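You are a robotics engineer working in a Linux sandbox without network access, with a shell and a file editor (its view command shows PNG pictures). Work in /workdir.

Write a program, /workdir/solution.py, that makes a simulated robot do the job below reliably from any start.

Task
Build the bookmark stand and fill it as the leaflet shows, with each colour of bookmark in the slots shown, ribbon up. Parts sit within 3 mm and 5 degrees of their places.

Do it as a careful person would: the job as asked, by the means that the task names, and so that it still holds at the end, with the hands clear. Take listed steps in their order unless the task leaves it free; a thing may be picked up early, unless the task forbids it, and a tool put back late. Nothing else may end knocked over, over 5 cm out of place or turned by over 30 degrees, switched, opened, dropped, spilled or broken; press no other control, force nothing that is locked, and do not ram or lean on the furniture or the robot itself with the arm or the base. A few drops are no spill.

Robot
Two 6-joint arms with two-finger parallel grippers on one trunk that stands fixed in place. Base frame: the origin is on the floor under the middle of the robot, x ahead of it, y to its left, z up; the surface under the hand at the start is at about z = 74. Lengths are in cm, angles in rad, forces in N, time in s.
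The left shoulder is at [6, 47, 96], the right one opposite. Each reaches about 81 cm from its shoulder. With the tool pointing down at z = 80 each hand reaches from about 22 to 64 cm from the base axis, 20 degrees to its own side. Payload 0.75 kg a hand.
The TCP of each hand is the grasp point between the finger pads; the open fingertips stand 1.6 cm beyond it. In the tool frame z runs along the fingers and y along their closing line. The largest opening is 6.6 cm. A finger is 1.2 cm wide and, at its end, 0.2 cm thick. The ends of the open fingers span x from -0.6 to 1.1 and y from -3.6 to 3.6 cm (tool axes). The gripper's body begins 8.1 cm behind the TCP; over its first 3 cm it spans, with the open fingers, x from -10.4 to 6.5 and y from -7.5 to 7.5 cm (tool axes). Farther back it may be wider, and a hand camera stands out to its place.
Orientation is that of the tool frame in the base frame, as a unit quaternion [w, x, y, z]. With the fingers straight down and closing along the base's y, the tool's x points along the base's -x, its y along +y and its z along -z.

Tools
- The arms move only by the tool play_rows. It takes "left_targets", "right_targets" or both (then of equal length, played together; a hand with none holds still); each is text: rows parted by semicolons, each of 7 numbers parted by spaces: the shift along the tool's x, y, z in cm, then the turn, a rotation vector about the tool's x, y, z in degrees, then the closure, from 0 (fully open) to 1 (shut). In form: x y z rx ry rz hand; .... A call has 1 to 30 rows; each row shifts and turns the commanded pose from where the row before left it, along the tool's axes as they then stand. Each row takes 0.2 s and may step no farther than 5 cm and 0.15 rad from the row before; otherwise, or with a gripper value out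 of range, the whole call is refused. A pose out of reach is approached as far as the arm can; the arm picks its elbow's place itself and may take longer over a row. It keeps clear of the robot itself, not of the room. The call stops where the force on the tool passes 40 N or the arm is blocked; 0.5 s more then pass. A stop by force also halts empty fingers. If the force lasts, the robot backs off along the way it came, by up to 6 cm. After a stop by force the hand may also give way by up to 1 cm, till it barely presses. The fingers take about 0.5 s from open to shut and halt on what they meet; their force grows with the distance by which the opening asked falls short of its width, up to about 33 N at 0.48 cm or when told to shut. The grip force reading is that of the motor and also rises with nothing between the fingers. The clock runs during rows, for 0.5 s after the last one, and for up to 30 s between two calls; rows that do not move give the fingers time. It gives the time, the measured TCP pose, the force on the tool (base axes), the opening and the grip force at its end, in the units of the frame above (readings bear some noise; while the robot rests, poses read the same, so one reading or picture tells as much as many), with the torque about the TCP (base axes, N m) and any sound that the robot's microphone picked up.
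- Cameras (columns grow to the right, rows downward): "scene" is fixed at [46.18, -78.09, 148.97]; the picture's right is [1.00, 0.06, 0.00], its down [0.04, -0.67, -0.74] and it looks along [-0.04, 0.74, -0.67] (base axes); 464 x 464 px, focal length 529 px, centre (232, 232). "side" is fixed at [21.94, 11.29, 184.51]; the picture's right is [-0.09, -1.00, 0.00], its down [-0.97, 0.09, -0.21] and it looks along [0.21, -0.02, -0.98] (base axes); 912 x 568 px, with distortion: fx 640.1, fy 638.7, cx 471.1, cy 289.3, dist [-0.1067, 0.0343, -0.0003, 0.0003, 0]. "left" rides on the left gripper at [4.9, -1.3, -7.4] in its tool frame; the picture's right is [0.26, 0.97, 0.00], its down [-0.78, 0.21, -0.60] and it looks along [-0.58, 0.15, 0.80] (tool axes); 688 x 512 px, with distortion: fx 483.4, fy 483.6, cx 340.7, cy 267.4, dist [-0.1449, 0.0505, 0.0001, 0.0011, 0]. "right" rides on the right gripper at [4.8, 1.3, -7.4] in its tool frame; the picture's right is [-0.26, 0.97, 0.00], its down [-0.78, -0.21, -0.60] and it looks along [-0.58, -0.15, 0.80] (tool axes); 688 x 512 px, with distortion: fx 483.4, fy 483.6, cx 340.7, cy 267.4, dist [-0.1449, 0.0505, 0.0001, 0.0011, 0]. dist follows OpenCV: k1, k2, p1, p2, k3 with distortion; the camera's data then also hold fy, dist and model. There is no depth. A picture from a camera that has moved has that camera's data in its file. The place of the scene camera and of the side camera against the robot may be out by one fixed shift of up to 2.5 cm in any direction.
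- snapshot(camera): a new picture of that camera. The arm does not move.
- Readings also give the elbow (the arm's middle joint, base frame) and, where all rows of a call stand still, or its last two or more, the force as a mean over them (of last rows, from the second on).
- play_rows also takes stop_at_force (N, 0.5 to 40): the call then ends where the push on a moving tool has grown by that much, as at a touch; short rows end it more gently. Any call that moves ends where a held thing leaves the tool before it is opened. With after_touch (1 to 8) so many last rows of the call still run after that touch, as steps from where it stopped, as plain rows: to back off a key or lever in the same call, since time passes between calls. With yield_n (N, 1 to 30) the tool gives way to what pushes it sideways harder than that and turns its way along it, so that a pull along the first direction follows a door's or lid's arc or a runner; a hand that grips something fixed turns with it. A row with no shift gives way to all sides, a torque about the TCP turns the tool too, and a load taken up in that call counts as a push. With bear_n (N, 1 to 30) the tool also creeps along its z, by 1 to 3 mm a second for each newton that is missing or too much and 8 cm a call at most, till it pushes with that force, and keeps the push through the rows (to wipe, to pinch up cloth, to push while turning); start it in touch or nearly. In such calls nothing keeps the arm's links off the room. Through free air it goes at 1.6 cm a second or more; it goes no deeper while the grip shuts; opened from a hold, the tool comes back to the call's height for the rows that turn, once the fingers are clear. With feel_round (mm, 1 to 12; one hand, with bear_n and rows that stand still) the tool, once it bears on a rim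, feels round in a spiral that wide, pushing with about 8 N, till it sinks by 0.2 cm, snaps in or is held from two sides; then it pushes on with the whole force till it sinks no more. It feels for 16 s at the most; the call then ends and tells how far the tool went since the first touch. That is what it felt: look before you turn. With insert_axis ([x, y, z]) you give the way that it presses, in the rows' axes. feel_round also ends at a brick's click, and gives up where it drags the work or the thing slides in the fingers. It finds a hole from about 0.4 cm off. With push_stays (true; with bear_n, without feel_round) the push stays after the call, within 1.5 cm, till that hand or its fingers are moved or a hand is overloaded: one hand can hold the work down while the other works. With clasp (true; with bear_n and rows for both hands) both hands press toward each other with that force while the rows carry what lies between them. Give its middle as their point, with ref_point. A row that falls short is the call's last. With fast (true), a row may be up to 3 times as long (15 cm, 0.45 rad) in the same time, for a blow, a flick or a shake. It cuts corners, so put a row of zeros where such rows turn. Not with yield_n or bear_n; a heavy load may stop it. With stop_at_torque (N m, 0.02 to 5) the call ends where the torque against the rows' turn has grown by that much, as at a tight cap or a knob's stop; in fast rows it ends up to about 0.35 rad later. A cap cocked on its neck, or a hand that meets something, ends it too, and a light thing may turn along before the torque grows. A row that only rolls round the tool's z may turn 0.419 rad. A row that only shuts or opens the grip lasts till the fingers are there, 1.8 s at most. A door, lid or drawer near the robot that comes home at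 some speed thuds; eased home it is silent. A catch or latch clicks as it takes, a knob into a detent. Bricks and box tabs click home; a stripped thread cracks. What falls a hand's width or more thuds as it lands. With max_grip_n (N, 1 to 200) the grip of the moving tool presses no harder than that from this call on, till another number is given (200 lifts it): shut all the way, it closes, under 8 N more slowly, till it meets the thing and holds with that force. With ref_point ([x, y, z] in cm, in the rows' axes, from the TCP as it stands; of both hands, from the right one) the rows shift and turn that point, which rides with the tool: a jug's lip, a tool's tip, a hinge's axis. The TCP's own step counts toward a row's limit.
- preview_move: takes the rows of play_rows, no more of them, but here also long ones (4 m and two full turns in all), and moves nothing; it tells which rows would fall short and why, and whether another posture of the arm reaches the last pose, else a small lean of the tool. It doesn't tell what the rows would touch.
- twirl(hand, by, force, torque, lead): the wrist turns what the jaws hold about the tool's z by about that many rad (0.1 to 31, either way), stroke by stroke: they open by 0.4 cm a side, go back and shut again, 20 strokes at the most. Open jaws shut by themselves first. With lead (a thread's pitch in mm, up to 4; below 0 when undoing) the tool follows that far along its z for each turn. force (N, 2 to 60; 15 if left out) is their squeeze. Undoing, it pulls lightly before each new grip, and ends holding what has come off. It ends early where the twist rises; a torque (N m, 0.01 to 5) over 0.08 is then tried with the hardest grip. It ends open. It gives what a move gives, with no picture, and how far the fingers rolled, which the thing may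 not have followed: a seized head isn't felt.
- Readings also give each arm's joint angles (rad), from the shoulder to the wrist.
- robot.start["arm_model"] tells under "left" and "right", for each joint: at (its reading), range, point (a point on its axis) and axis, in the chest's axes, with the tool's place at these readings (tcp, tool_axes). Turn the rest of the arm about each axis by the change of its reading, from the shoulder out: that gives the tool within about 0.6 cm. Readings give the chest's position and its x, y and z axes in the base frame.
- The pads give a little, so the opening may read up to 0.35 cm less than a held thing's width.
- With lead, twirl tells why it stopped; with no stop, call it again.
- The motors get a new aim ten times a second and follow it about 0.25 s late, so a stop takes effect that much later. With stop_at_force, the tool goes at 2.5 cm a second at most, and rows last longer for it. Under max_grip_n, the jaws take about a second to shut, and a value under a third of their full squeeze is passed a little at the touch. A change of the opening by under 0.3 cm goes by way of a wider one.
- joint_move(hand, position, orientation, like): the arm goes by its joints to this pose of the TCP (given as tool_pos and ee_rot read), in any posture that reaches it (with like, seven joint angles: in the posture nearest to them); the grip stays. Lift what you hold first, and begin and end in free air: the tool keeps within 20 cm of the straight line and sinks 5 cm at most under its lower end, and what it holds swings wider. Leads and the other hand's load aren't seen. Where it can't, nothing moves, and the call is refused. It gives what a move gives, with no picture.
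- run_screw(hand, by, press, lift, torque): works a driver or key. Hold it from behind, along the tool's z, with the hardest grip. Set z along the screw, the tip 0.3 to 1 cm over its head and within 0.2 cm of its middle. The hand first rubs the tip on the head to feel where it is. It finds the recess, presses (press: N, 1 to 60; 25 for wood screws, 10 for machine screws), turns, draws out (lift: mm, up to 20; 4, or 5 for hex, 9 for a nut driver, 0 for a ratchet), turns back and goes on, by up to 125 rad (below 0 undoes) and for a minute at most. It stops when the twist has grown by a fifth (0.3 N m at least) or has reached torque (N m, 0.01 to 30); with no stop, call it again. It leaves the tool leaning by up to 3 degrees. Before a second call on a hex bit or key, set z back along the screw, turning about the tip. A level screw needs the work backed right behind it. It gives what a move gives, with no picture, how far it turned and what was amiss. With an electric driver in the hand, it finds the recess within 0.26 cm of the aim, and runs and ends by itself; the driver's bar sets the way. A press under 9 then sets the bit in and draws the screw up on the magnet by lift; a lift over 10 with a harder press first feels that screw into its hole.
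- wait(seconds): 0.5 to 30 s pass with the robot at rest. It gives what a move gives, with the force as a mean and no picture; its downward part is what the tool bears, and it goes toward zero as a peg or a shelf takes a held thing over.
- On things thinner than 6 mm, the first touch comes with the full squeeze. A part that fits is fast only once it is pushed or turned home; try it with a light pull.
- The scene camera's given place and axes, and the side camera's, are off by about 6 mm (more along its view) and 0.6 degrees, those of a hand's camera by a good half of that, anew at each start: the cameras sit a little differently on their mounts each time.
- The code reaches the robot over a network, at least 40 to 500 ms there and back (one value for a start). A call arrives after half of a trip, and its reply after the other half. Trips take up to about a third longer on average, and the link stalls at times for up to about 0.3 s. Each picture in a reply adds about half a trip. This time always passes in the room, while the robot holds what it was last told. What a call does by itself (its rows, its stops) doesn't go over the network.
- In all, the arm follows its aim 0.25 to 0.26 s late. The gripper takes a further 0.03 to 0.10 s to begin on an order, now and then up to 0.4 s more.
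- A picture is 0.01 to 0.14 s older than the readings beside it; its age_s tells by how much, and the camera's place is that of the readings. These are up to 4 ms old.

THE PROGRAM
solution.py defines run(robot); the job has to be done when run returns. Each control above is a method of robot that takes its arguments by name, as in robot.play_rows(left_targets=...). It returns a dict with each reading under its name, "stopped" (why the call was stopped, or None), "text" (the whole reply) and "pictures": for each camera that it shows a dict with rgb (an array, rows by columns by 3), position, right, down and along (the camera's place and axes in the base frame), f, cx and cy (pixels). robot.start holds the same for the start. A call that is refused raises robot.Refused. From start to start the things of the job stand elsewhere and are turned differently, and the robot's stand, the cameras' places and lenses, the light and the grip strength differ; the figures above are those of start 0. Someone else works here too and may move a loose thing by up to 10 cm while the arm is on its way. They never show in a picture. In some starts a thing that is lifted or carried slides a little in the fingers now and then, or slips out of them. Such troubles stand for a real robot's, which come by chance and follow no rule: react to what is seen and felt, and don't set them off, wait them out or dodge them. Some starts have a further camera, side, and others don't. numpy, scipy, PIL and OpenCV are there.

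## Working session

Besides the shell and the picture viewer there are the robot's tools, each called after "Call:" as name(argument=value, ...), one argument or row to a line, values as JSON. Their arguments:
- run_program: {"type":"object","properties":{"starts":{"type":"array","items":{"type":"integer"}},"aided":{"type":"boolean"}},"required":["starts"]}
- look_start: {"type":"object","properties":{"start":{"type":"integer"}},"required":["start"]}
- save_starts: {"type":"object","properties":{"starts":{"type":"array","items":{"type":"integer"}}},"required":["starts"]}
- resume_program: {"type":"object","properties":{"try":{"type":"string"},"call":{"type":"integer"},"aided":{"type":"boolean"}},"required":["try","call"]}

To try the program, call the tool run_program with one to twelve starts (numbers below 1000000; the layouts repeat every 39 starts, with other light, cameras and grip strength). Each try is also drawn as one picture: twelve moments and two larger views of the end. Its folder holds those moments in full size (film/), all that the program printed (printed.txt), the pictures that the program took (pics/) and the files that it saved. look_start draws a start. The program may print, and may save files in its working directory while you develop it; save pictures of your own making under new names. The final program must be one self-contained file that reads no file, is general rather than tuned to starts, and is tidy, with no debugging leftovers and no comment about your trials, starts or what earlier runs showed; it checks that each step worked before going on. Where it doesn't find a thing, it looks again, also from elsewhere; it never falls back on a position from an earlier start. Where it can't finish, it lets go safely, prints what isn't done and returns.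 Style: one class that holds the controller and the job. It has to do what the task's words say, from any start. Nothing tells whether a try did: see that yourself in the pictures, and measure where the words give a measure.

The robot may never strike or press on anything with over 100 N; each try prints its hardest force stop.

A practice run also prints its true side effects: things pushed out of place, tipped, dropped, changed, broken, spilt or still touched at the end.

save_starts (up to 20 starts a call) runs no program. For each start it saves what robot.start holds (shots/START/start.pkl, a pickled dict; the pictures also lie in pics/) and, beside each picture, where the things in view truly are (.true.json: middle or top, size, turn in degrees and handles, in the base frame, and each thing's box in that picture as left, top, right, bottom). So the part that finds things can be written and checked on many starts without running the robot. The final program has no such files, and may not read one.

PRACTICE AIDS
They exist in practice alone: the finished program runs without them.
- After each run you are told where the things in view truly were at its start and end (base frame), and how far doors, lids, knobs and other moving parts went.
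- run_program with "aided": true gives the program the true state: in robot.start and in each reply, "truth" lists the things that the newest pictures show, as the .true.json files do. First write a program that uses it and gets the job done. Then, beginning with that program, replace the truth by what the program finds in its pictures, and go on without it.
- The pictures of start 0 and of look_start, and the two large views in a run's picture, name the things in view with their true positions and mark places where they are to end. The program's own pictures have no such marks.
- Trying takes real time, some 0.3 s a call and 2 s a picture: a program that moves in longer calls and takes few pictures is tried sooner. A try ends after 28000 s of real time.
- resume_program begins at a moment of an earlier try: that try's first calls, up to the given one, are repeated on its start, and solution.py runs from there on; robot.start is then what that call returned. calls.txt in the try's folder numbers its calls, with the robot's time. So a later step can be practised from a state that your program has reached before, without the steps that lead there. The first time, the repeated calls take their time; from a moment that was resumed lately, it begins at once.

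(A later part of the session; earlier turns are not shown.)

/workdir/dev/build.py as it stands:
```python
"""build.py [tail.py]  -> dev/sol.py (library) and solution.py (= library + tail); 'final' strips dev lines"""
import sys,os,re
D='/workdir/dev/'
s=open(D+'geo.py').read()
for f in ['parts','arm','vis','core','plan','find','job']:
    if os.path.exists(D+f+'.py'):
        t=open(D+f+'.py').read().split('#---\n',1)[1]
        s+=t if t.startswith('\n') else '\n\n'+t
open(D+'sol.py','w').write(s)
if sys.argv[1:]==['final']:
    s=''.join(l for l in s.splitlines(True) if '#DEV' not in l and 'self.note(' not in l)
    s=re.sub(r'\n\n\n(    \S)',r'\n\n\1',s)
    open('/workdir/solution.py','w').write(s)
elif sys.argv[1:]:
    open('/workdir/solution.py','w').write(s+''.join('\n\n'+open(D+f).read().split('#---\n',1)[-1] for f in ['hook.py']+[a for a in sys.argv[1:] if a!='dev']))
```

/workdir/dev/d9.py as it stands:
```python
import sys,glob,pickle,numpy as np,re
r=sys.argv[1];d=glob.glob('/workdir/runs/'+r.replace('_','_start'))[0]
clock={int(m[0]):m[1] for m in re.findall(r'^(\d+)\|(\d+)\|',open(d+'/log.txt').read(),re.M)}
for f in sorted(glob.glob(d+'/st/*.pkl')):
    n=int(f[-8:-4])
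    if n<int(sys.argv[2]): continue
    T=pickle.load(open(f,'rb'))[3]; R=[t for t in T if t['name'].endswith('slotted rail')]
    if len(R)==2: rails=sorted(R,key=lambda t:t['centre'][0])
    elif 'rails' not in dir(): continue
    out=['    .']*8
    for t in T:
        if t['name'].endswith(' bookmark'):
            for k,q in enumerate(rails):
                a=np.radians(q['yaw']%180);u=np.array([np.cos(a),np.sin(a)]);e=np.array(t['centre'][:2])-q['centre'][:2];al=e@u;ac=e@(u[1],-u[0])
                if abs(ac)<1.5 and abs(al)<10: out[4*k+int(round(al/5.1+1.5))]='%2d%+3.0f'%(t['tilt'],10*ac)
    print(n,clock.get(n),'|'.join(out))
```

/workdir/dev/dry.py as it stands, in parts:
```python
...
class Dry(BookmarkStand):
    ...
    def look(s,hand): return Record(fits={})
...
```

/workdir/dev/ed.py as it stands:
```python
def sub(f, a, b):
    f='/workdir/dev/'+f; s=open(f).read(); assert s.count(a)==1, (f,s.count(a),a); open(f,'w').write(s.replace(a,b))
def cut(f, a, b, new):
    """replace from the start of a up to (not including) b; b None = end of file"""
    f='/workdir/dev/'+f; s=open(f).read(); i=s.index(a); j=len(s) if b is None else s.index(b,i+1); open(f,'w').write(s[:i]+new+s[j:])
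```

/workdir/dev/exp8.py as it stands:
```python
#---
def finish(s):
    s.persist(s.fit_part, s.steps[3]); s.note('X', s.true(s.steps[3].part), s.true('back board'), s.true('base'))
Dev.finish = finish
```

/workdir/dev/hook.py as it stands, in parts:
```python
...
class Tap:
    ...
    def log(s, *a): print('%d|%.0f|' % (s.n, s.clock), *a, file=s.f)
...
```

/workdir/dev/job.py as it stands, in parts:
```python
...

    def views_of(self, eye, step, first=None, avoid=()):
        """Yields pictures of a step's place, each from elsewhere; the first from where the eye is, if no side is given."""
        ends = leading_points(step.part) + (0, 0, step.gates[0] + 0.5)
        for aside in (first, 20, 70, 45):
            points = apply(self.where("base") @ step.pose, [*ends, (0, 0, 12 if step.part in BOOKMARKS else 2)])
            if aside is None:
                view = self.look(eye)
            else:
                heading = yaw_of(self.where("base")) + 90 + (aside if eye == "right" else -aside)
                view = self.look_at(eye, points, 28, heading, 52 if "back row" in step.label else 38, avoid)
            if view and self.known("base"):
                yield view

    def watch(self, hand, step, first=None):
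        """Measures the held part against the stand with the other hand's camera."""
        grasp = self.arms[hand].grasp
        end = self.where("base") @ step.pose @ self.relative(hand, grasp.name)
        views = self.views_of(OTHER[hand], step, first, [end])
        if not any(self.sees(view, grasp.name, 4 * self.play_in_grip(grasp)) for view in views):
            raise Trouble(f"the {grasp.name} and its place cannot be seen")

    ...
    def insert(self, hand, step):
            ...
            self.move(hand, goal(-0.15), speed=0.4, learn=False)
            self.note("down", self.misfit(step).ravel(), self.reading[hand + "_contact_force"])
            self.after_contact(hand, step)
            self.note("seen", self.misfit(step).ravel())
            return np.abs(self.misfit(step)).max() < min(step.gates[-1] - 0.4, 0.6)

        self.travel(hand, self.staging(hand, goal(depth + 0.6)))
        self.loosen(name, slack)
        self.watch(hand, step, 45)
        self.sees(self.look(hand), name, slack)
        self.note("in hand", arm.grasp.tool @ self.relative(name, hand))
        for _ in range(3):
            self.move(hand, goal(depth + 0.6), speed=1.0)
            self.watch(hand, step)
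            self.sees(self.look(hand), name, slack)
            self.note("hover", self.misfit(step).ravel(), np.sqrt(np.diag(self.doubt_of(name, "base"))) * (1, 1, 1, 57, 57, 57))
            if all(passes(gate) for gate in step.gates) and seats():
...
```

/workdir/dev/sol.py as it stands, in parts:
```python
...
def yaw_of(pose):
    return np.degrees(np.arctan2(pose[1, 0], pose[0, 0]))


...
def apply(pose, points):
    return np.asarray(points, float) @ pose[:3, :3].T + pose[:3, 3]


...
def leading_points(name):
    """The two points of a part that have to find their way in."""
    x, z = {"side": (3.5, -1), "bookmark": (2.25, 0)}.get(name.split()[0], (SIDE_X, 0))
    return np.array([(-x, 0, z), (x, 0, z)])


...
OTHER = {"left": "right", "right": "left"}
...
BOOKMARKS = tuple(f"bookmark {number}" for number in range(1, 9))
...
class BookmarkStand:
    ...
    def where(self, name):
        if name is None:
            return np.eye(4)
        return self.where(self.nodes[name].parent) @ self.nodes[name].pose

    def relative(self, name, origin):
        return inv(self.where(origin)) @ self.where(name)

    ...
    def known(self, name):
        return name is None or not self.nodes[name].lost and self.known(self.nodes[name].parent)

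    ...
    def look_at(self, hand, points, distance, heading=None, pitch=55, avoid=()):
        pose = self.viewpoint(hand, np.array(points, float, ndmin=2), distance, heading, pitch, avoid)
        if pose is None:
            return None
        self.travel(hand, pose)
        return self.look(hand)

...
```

```bash
cd /workdir/dev; ./lg 024_21 | awk '$1>=395 && $1<=470' | cut -c1-100 | head -48; awk -F'|' '$1>=400 && $1<=450' ../runs/024_start21/log.txt | grep "SEE l" | sed -E 's/(SEE .) .*(!?bm2 [^;]*).*/\1 \2/' | head -12
```

```text
395 hover [-.18 -.03 2.39 -.18 -.01 2.35] [.31 .15 .32 .64 1.4 .68]
399 settled [-.21 -.01 1.84 -.21 -.02 1.81]
400 entry 1.5 [-.26 .18 1.4 -.26 .18 1.35] [8.3, 12.9, 3.9]
403 seen [-.2 .23 1.45 -.2 .24 1.38]
407 settled [-.06 .01 1.74 -.06 -.01 1.74]
408 entry 1.5 [.01 -0. .64 .01 .01 .66] [9.8, 14.3, 1.8]
409 seen [.04 -0. .64 .04 .01 .67]
410 down [-.12 .08 0. -.12 .1 -.01] [6.9, 13.2, 4.6]
411 seen [-.06 .08 -.04 -.06 .1 -.05]
415 PLACED blue bookmark of the back row [0. .05 -.01 -4.53 .04 .02]
415 STEP green bookmark of the back row
415 grasp bookmark 2 .0 [0. 0. 12.2] -10 -92.398 .0
420 at grasp [-.11 .1 .31 -.39 .01 -.3]
423 width .18 [-.07 .17 .18 -.5 .05 -.11]
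426 support holder .426 .316
432 in hand [-.06 .12 .34 .38 -.54 -.21]
435 hover [.13 .19 1.77 .13 .18 1.77] [.23 .08 .25 .4 1.11 .42]
437 settled [.04 -.08 1.71 .04 -.07 1.72]
438 entry 1.5 [-.06 .16 1.2 -.06 .16 1.19] [2.3, 2.3, 1.9]
440 seen [-.02 .18 1.13 -.02 .16 1.11]
441 down [-.48 .37 1.15 -.48 .36 1.04] [-1.2, -3.8, 12.4]
442 seen [.1 .31 1.1 .1 .29 1.06]
447 hover [-.3 .05 2.33 -.3 .05 2.3] [.28 .11 .3 .5 1.21 .46]
451 settled [-.24 .16 1.88 -.24 .18 1.87]
452 entry 1.5 [-.11 .05 1.02 -.11 .05 1.] [6.3, 10.4, 2.9]
453 seen [-.25 .07 1.03 -.25 .08 .98]
454 down [-.68 .35 .97 -.68 .35 .85] [3.2, 4.5, 14.6]
455 seen [.1 .28 .9 .1 .29 .89]
460 hover [.18 -.23 1.71 .18 -.22 1.73] [.31 .12 .34 .54 1.31 .42]
462 settled [.03 .13 1.74 .03 .11 1.75]
463 entry 1.5 [-.14 .13 1.11 -.14 .1 1.1] [5.6, 8.9, .2]
464 seen [-.32 .19 1.12 -.32 .14 1.07]
465 down [-.78 .21 .89 -.78 .18 .77] [1.2, .4, 10.9]
466 seen [-.2 .14 .84 -.2 .13 .79]
468 TROUBLE the bookmark 2 does not go in
401|729| SEE l bm2 0.63/0.50/0.89/15/0.3(0.2 -0.3 0.0 y0 t1/2)
403|732| SEE l base 0.56/0.54/0.45/35/0.7(0.2 -0.3 0.0 y-0 t0/0); rail 1 0.73/0.69/0.64/111/1.9(0.1 -0.3 0.0 y-0 t0/1); rail 2 0.65/0.63/0.74/108/0.4(0.2 -0.3 0.0 y-0 t0/1); rack 0.77/0.69/0.89/99/0.5(0.2 -0.3 -0.0 y-0 t0/0); side 2 0.74/0.65/0.70/73/1.1(0.1 -0.3 0.0 y-1 t0/0); holder 0.61/0.50/0.90/65/0.1; back board 0.83/0.60/0.72/55/0.7(0.2 -0.3 0.0 y-0 t0/0); bm1 0.67/0.36/0.85/115/1.0(0.1 -0.3 0.0 y0 t1/1); sign 0.97/0.50/1.00/41/0.2(0.2 -0.3 0.0 y-0 t0/1); bm8 0.74/0.54/0.61/96/0.2(0.2 -0.4 0.0 y0 t3/3); bm7 0.77/0.64/0.89/108/0.2(0.2 -0.3 0.0 y1 t1/1); bm5 0.75/0.72/0.83/89/0.5(0.1 -0.3 0.0 y-0 t4/4); bm3 0.77/0.56/0.33/55/0.7(0.1 -0.4 0.1 y1 t1/1); !side 1 0.29/0.30/0.33/21/0.0(0.2 -0.3 0.0 y-0 t0/0); bm6 0.78/0.67/0.78/87/0.1(0.2 -0.2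 0.0 y0 t0/0); bm4 0.56/0.50/0.58/11/0.1(0.1 -0.2 0.0 y-0 t2/2)
405|734| SEE l base 0.58/0.55/0.52/34/0.8(0.2 -0.3 0.0 y-0 t0/0); rail 1 0.76/0.72/0.58/124/2.6(0.1 -0.3 0.0 y-0 t0/1); rail 2 0.63/0.58/0.76/106/1.0(0.2 -0.3 0.0 y-0 t0/1); rack 0.79/0.72/0.89/99/0.5(0.2 -0.3 -0.0 y-0 t0/0); holder 0.57/0.46/0.90/68/0.1; side 2 0.77/0.71/0.68/71/1.0(0.2 -0.3 0.0 y-1 t0/0); back board 0.83/0.64/0.71/55/0.7(0.2 -0.3 0.0 y-0 t0/0); bm3 0.84/0.57/0.33/68/1.0(0.2 -0.4 0.0 y1 t1/1); bm1 0.68/0.44/0.80/114/0.2(0.1 -0.3 0.0 y0 t1/1); sign 0.97/0.50/1.00/41/0.2(0.2 -0.3 0.0 y-0 t0/1); bm8 0.75/0.63/0.61/96/0.2(0.2 -0.3 0.0 y0 t3/3); bm7 0.74/0.62/0.89/108/0.2(0.2 -0.3 0.0 y1 t1/1); bm6 0.78/0.74/0.77/87/0.2(0.2 -0.2 0.0 y0 t0/0); bm5 0.78/0.75/0.79/88/0.3(0.1 -0.3 0.0 y-0 t4/4); !side 1 0.32/0.35/0.31/22/0.0(0.2 -0.3 0.0 y-0 t0/0); bm4 0.52/0.50/0.63/12/0.1(0.1 -0.2 0.0 y-0 t2/2)
409|738| SEE l base 0.59/0.55/0.52/31/0.8(0.2 -0.3 0.0 y-0 t0/0); rail 1 0.70/0.64/0.58/117/2.4(0.1 -0.3 0.0 y1 t0/1); rail 2 0.65/0.63/0.76/102/1.1(0.2 -0.3 0.0 y-0 t0/1); rack 0.80/0.75/0.89/97/0.4(0.2 -0.3 -0.0 y-0 t0/0); holder 0.65/0.52/0.90/57/0.2; side 2 0.82/0.69/0.66/63/1.0(0.1 -0.3 0.0 y-1 t0/0); back board 0.84/0.66/0.74/55/0.8(0.2 -0.3 0.0 y-0 t0/0); sign 0.98/0.50/1.00/40/0.3(0.2 -0.3 0.0 y-0 t0/1); bm8 0.73/0.53/0.61/96/0.3(0.1 -0.3 0.0 y0 t3/3); bm7 0.82/0.63/0.92/107/0.2(0.2 -0.3 0.0 y1 t1/1); bm1 0.60/0.46/0.79/114/0.8(0.1 -0.3 0.0 y0 t1/1); bm3 0.81/0.71/0.67/55/0.2(0.2 -0.3 0.0 y1 t0/0); bm5 0.71/0.66/0.83/88/0.2(0.1 -0.3 0.0 y-0 t4/4); bm6 0.74/0.53/0.78/87/0.1(0.2 -0.2 0.0 y0 t0/0); !side 1 0.26/0.31/0.29/21/0.0(0.2 -0.3 0.0 y-1 t0/0); bm4 0.61/0.50/0.62/6/0.1(0.1 -0.2 0.0 y-0 t2/2)
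411|741| SEE l base 0.60/0.55/0.54/31/0.7(0.2 -0.3 0.0 y-0 t0/0); rack 0.81/0.73/0.88/97/0.2(0.2 -0.3 -0.0 y-0 t0/0); !rail 1 0.41/0.09/0.60/112/2.1(0.1 -0.4 0.0 y-0 t0/1); rail 2 0.67/0.55/0.82/103/1.8(0.2 -0.3 0.0 y-0 t0/1); !side 2 0.41/0.36/0.63/63/0.9(0.1 -0.4 0.0 y-1 t1/0); holder 0.67/0.55/0.92/53/0.2; back board 0.61/0.23/0.71/55/0.9(0.2 -0.4 0.0 y-0 t0/0); bm1 0.50/0.28/0.81/114/2.2(0.2 -0.4 0.0 y0 t1/1); sign 0.98/0.50/1.00/40/0.6(0.2 -0.3 0.0 y-0 t0/1); bm8 0.78/0.53/0.57/96/0.4(0.2 -0.3 0.0 y-0 t4/4); bm7 0.79/0.63/0.92/106/0.3(0.2 -0.4 0.0 y1 t1/1); bm6 0.78/0.56/0.77/87/0.2(0.2 -0.3 0.0 y0 t0/0); bm5 0.67/0.64/0.84/89/0.1(0.1 -0.4 0.0 y-0 t4/4); bm3 0.73/0.54/0.65/53/0.4(0.1 -0.4 -0.0 y1 t1/0); !side 1 0.41/0.38/0.33/24/0.1(0.2 -0.4 0.0 y-1 t1/0)
415|746| SEE l bm2 0.77/0.59/0.80/46/0.2(0.2 -0.2 0.0 y0 t1/2)
431|788| SEE l bm2 0.90/0.67/0.71/71/0.8(0.1 -0.3 0.1 y-0 t0/1)
434|791| SEE l bm2 0.79/0.63/0.89/70/2.6(0.2 -0.5 -0.2 y-0 t0/0)
440|797| SEE l bm2 0.85/0.50/0.90/57/0.4(0.2 -0.5 -0.2 y-1 t1/0)
442|800| SEE l bm2 0.88/0.50/0.95/54/1.1(0.2 -0.7 -0.3 y-1 t2/1)
444|802| SEE l bm2 0.87/0.64/0.88/64/0.9(0.2 -0.6 -0.3 y-1 t2/2)
446|804| SEE l bm2 0.67/0.49/0.70/72/2.5(0.2 -0.5 -0.4 y-0 t1/1)
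```

```bash
cd /workdir/dev && cat rep.py; OMP_NUM_THREADS=1 C=2 K=1 python3 rep.py 024_21:434 435 442 394 | cut -c1-200
```

```text
from show import *
import pickle,glob,sys,os
np.set_printoptions(linewidth=200,suppress=True,precision=2,legacy='1.25')
_st=pickle.load(open('/workdir/shots/0/start.pkl','rb'));_s0=BookmarkStand(Fake(_st))
class Rep(BookmarkStand):
    loud=True
    def note(s,*a):
        if not s.loud: return
        if a[0]=='cand': f=a[4];a=(a[0],a[1],'%.2f'%a[2],a[3][:2,3],'%.0f'%yaw_of(a[3]),f and 'e%.2f c%.2f sh%.2f su%.1f'%(f.edges,f.colour,f.share,f.surprise))
        print(*a)
def rundir(r): return sorted(glob.glob('/workdir/runs/%s'%(r if '_' in r else '*_start'+r).replace('_s','_s').replace('_start','_').replace('_','_start')))[-1]
def nums(r): return [int(f[-8:-4]) for f in sorted(glob.glob(rundir(r)+'/st/*.pkl'))]
def restore(s,d):
    vars(s).update(d)
    for n,v in s.nodes.items():
        if v.shape: v.shape=Record(**{**vars(_s0.nodes[n].shape),'colour':v.shape})
def load(r,n):
    hand,d,p,truth=pickle.load(open(rundir(r)+'/st/%04d.pkl'%n,'rb'));p['rgb']=cv2.imdecode(p['rgb'],1)
    s=Rep.__new__(Rep);restore(s,pickle.loads(d));s.robot=Fake(_st);s.robot.pics[hand]=p;s.truth=truth
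    return s,hand,p
def fits(v): return '; '.join('%s%s %.2f/%.2f/%.0f'%('' if f.good else '!',n.replace('bookmark ','bm'),f.edges,f.colour,f.amount) for n,f in v.fits.items())
if __name__=='__main__':
    ims=[];k=float(os.environ.get('K',.8));Rep.loud=bool(os.environ.get('V'))
    for a in sys.argv[1:]:
        if ':' in a: r,a=a.split(':')
        n=min(nums(r),key=lambda m:abs(m-int(a)));s,hand,p=load(r,n)
        v=s.snap(hand) if os.environ.get('PRIOR') else s.look(hand)
        if Rep.loud: print(n,hand,fits(v))
        im=p['rgb'][::-1,::-1].copy() if os.environ.get('RAW') else overlay(s,v,p['rgb'],max(1,k));cv2.putText(im,'%s:%d %s'%(r,n,hand[0]),(5,22),0,.7,(0,255,255),2);ims.append(im)
    save(grid(ims,min(len(ims),int(os.environ.get('C',2)))),k=min(1,k))
def moves(r):
    f=open(rundir(r)+'/moves.pkl','rb');out=[]
    while 1:
        try: out.append(pickle.load(f))
        except EOFError: return out
```

View /workdir/my/m.jpg

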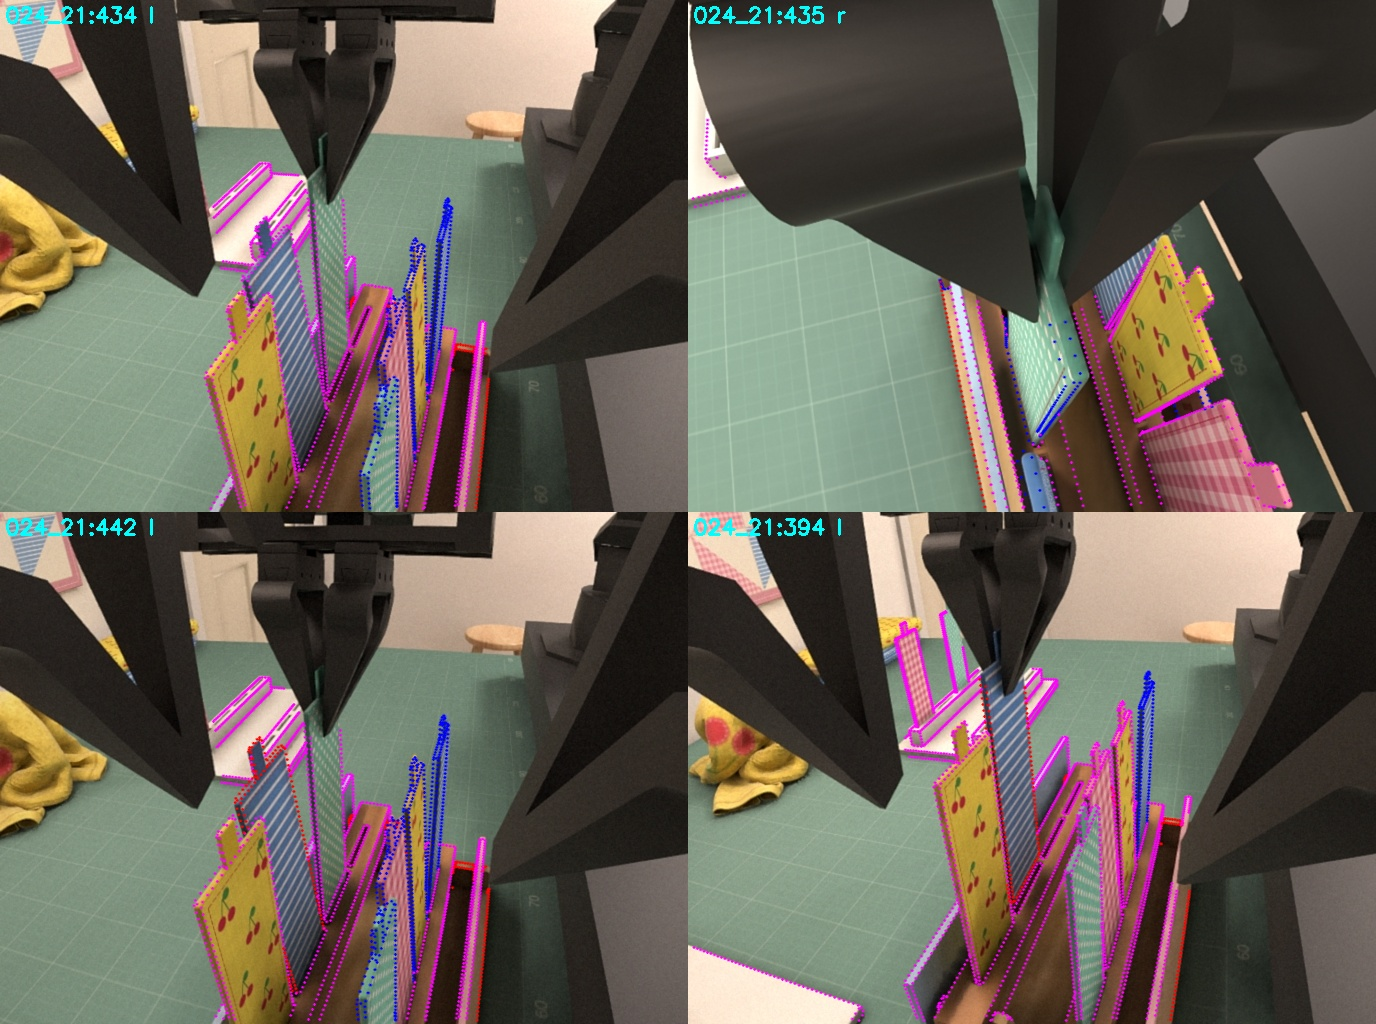

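```bash
cd /workdir/dev; python3 - <<'E'
from ed import *
cut('job.py','    def views_of(self','    def watch(','''    def views_of(self, eye, step, stay=True, avoid=()):
        """Yields pictures of a step's place: from where the eye is, if it is to stay, then from elsewhere.

        The eye looks aslant from its own side, from the front or, as the front row would hide the back row, from behind.
        """
        marks = [*(leading_points(step.part) + (0, 0, step.gates[0] + 0.5)), (0, 0, 12 if step.part in BOOKMARKS else 2)]
        asides, pitch = ((135, 20, 120), 48) if "back row" in step.label else ((45, 20, 70), 38)
        for aside in (None,) * stay + asides:
            if aside is None:
                view = self.look(eye)
            else:
                heading = yaw_of(self.where("base")) + 90 + (aside if eye == "right" else -aside)
                view = self.look_at(eye, apply(self.where("base") @ step.pose, marks), 28, heading, pitch, avoid)
            if view and self.known("base"):
                yield view

''')
sub('job.py','def watch(self, hand, step, first=None):','def watch(self, hand, step, stay=True):')
sub('job.py','self.views_of(OTHER[hand], step, first, [end])','self.views_of(OTHER[hand], step, stay, [end])')
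sub('job.py','self.watch(hand, step, 45)','self.watch(hand, step, stay=False)')
sub('job.py','end = self.where("base") @ step.pose @ self.relative(hand, grasp.name)','end = self.where("base") @ step.slant @ step.pose @ self.relative(hand, grasp.name)')
E
export OMP_NUM_THREADS=1; python3 build.py dev; VW=1 python3 dry.py 19 20 21 5 3 | sed 's/:[^ ]*//g' | cut -c1-400
```

```text
19 8s 1946 r c1.1 t0 sp2.0 s1 <a42 p40 h0> s2 <a48 p36 h0> bb <a40 p30 h0> r2 <a37 p27 h0> r1 <a36 p33 h0> sign <a39 p34 h0> b2 <a34 p42 h0> b4 <a37 p41 h0> b1 <a40 p42 h0> b3 <a39 p42 h0> b8 <a148 p52 h0> b6 <a140 p50 h0> b7 <a135 p45 h0> b5 <a133 p47 h0> n7 n6 n5 n4 n3 n2 n1 n0
20 7s 2150 l c1.5 t-5 sp2.0 s1 <a44 p37 h0> s2 <a67 p36 h0> bb <a37 p29 h0> r1 <a33 p24 h0> r2 <a40 p35 h0> sign <a36 p35 h0> b2 <a33 p42 h0> b4 <a39 p40 h0> b1 <a34 p39 h0> b3 <a36 p40 h0> b8 <a143 p48 h0> b6 <a135 p52 h0> b7 <a139 p45 h0> b5 <a132 p49 h0> n7 n6 n5 n4 n3 n2 n1 n0
21 10s 2154 r c0.4 t5 sp0.1 r2 s1 <a45 p41 h0> s2 <a49 p34 h0> bb <a41 p30 h0> r1 <a36 p21 h0> r2 <a41 p35 h0> sign <a41 p34 h0> b2 <a37 p46 h0> b4 <a40 p42 h0> b1 <a41 p42 h0> b3 <a40 p39 h0> b8 <a139 p49 h0> b6 <a141 p47 h0> b7 <a137 p45 h0> b5 <a133 p47 h0> n7 n6 n5 n4 n3 n2 n1 n0
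5 10s 2210 r c1.3 t0 sp0.5 r1 s1 <a38 p38 h0> s2 <a64 p37 h0> bb <a35 p32 h0> r1 <a36 p21 h0> r2 <a29 p37 h0> sign <a42 p34 h0> b2 <a42 p44 h0> b4 <a35 p40 h0> b1 <a37 p42 h0> b3 <a36 p42 h0> b8 <a142 p51 h0> b6 <a142 p49 h0> b7 <a139 p47 h0> b5 <a130 p47 h0> n7 n6 n5 n4 n3 n2 n1 n0
3 10s 2184 r c1.5 t0 sp0.9 r1 s1 <a50 p41 h0> s2 <a67 p35 h0> bb <a42 p32 h0> r1 <a35 p30 h0> r2 <a30 p34 h0> sign <a42 p35 h0> b2 <a32 p44 h0> b4 <a38 p43 h0> b1 <a41 p42 h0> b3 <a40 p39 h0> b8 <a142 p49 h0> b6 <a140 p51 h0> b7 <a135 p49 h0> b5 <a131 p52 h0> n7 n6 n5 n4 n3 n2 n1 n0
```

```bash
cd /workdir/dev && cat > d8.py <<'E'
import glob,re,sys,numpy as np
def arr(l): return np.array(re.search(r'\[([^\]]*)\]',l).group(1).split(),float)
R=[]
for f in sorted(sum((glob.glob('/workdir/runs/%s_*/log.txt'%r) for r in sys.argv[1:]),[])):
    prev=None;N=[];out=[]
    for l in open(f):
        if '| nudge' in l: N.append([float(x) for x in l.split()[4:]]+[int(l.split('|')[0])])
        if '| leans' in l:
            a=arr(l)
            for n in N:
                i=int(n[4]);r=a[i]*np.sign(prev[i]);R.append((i,prev[i],n[1],n[2],r))
                out.append('%d:%+.0f a%.2f o%.2f>%.1f'%(i,prev[i],n[1],n[2],r))
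            prev=a;N=[]
    if out: print(f[14:25],'|'.join(out).replace('0.','.'))
R=np.array(R);r=R[:,4]
for n,m in (('all',r==r),('full',abs(R[:,1])>3.6),('part',abs(R[:,1])<=3.6),('+',R[:,1]>0),('-',R[:,1]<0),('L',R[:,0]%4<2),('R',R[:,0]%4>1),('front',R[:,0]<4),('back',R[:,0]>3)):
    print(n,m.sum(),'ok %.2f back %.2f over %.2f'%((abs(r[m])<1.5).mean(),(r[m]>1.5).mean(),(r[m]<-1.5).mean()))
E
python3 d8.py 024; python3 d9.py 024_16 428 | head -20
```

```text
024_start14 7:-4 a-.05 o.42>4.1|6:+3 a-.10 o.41>-.7|5:+5 a-.08 o.58>6.0|4:-4 a-.12 o.54>-2.4|2:-5 a-.05 o.56>-.9|1:-4 a-.03 o.54>3.6|7:-4 a-.06 o.53>3.5|5:+6 a.01 o.54>2.1|4:+2 a-.03 o.44>-1.1|1:-4 a-.11 o.44>3.4|7:-4 a-.04 o.42>4.5|6:-2 a-.18 o.44>-3.4|5:+2 a-.02 o.49>-.6|1:-3 a-.11 o.42>-1.4
024_start15 6:+5 a-.05 o.32>4.2|5:+5 a-.09 o.56>-.2|4:+2 a-.06 o.53>4.9|2:+5 a-.07 o.42>4.9|1:+5 a.06 o.44>-.9|0:-5 a.01 o.48>-1.2|6:+4 a-.20 o.46>-.9|4:+5 a-.10 o.57>-1.5|2:+5 a-.15 o.49>-2.0|4:-2 a-.13 o.54>-2.3|3:+2 a-.12 o.42>4.2|2:-2 a-.02 o.43>-1.1
024_start16 6:+5 a-.02 o.46>.3|5:+5 a-.01 o.53>4.0|4:-4 a.02 o.42>4.8|3:-5 a.10 o.42>4.7|1:-2 a-.05 o.46>-.0|0:+3 a-.03 o.42>4.8|5:+4 a.07 o.42>1.2|4:-5 a-.06 o.42>4.7|3:-5 a-.23 o.46>-1.2|0:+5 a.06 o.46>4.8|4:-5 a-.26 o.53>3.8|0:+5 a.06 o.30>4.7
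024_start17 7:-4 a-.16 o.35>-1.4|5:+5 a-.10 o.46>4.7|4:+5 a-.22 o.54>-1.6|3:+5 a-.08 o.50>4.8|2:-5 a-.10 o.58>-.7|1:+5 a-.06 o.38>3.1|0:+2 a-.13 o.54>4.4|5:+5 a-.06 o.50>-4.6|4:-2 a-.01 o.61>-2.4|3:+5 a-.03 o.50>-1.1|1:+3 a.01 o.46>4.6|0:+4 a-.10 o.51>-1.1|5:-5 a-.13 o.38>3.8|4:+2 a-.21 o.34>4.8|1:+5 a-.11 o.42>-.6
024_start21 7:+5 a.01 o.44>-4.4|4:-4 a-.02 o.38>4.8|2:+5 a-.04 o.50>-1.6|1:+5 a-.05 o.36>4.0|0:+3 a-.03 o.56>-1.7|7:-4 a-.02 o.40>1.2|6:-5 a.00 o.42>4.8|4:-5 a-.04 o.50>4.9|2:-2 a-.10 o.36>-1.1|1:+4 a-.17 o.42>4.0|0:-2 a-.10 o.50>-3.1|6:-5 a.01 o.46>4.8|4:-5 a.10 o.58>4.9|1:+4 a-.09 o.56>4.7|0:+3 a-.06 o.40>-1.3
024_start22 7:-4 a-.01 o.50>4.2|3:+2 a-.01 o.35>-4.4|2:-5 a-.08 o.35>3.1|0:+2 a.10 o.60>.6|7:-4 a.02 o.50>-2.2|6:+2 a-.10 o.62>-.3|4:-2 a-.07 o.60>4.5|3:-4 a-.07 o.45>-1.1|2:-3 a-.02 o.35>3.6|1:-2 a-.24 o.53>-.7|7:+2 a-.05 o.50>-.0|4:-4 a-.17 o.60>-.3|2:-4 a-.11 o.60>-1.0
all 81 ok 0.36 back 0.47 over 0.17
full 53 ok 0.32 back 0.53 over 0.15
part 28 ok 0.43 back 0.36 over 0.21
+ 42 ok 0.36 back 0.45 over 0.19
- 39 ok 0.36 back 0.49 over 0.15
L 47 ok 0.30 back 0.53 over 0.17
R 34 ok 0.44 back 0.38 over 0.18
front 39 ok 0.44 back 0.44 over 0.13
back 42 ok 0.29 back 0.50 over 0.21
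428 842  5 -6| 0 +0| 3 -2| 3 +5| 0 +0| 5 +6| 5 +6| 5 -5
434 859  5 -6| 0 +0| 3 -2| 3 +5| 0 +0| 4 +5| 5 +6| 5 -5
445 888  5 -6| 0 +0| 3 -3| 3 +5| 0 +0| 1 -1| 4 +6| 5 -5
455 906  5 -6| 0 +0| 3 -3| 3 +5| 0 +0| 1 -1| 3 +4| 3 -3
464 926  4 -5| 0 +0| 3 -3| 3 +5| 0 +0| 1 -1| 3 +5| 4 -4
475 949  5 -6| 0 +0| 4 -4| 3 +5| 0 +0| 1 -1| 3 +5| 4 -4
484 967  5 -6| 0 +0| 0 -0| 3 +5| 0 +0| 1 -1| 3 +5| 5 -5
491 984  5 -6| 0 +0| 0 -0| 5 +7| 0 +0| 1 -1| 4 +5| 5 -5
493 990  5 -6| 0 +0| 0 -0| 5 +7| 0 +0| 1 -1| 4 +5| 5 -5
499 1006  5 -6| 0 +0| 0 -0| 5 +7| 0 +0| 1 -1| 4 +5| 5 -5
510 1025  5 -6| 0 +0| 0 -0| 5 +7| 0 +0| 1 -1| 1 +2| 3 -3
522 1051  4 -5| 0 +0| 0 -0| 5 +7| 0 +0| 1 -1| 1 +2| 5 -5
532 1069  1 +1| 0 +0| 0 -0| 4 +6| 0 +0| 1 -1| 1 +2| 5 -5
539 1086  1 +1| 0 +0| 0 -0| 5 +7| 0 +0| 1 -1| 1 +2| 5 -5
542 1097  1 +1| 0 +0| 0 -0| 5 +7| 0 +0| 1 -1| 1 +2| 5 -5
548 1113  1 +1| 0 +0| 0 -0| 5 +7| 0 +0| 1 -1| 1 +2| 3 -3
557 1129  1 +1| 0 +0| 0 -0| 4 +6| 0 +0| 1 -1| 5 -5| 3 -3
564 1146  1 +2| 0 +0| 0 -0| 4 +7| 0 +0| 1 -1| 5 -5| 4 -4
566 1149  1 +2| 0 +0| 0 -0| 4 +7| 0 +0| 1 -1| 5 -5| 4 -4
572 1165  1 +2| 0 +0| 0 -0| 4 +7| 0 +0| 1 -1| 4 -4| 4 -4
```

```bash
cd /workdir/dev; wc -l *.py | tail -50
```

```text
     5 c4.py
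    15 c5.py
    11 c6.py
    12 c7.py
    13 c8.py
   352 core.py
    17 d1.py
    19 d10.py
    13 d2.py
     9 d3.py
    16 d4.py
    14 d5.py
    11 d6.py
     8 d7.py
    17 d8.py
    16 d9.py
    20 disc.py
    55 dry.py
     3 dsum.py
   121 e1.py
    34 e2.py
    62 e3.py
    93 e4.py
    28 e5.py
     3 e6.py
     5 ed.py
    56 exp1.py
    40 exp2.py
    16 exp3.py
    37 exp4.py
    19 exp5.py
    12 exp6.py
    15 exp7.py
     4 exp8.py
   127 find.py
   126 geo.py
    65 hook.py
   508 job.py
  1616 keep_015.py
    24 kin.py
   118 parts.py
   127 plan.py
    35 rep.py
    25 show.py
  1770 sol.py
    81 t0.py
    11 truth.py
    34 v0.py
   277 vis.py
  6655 total
```

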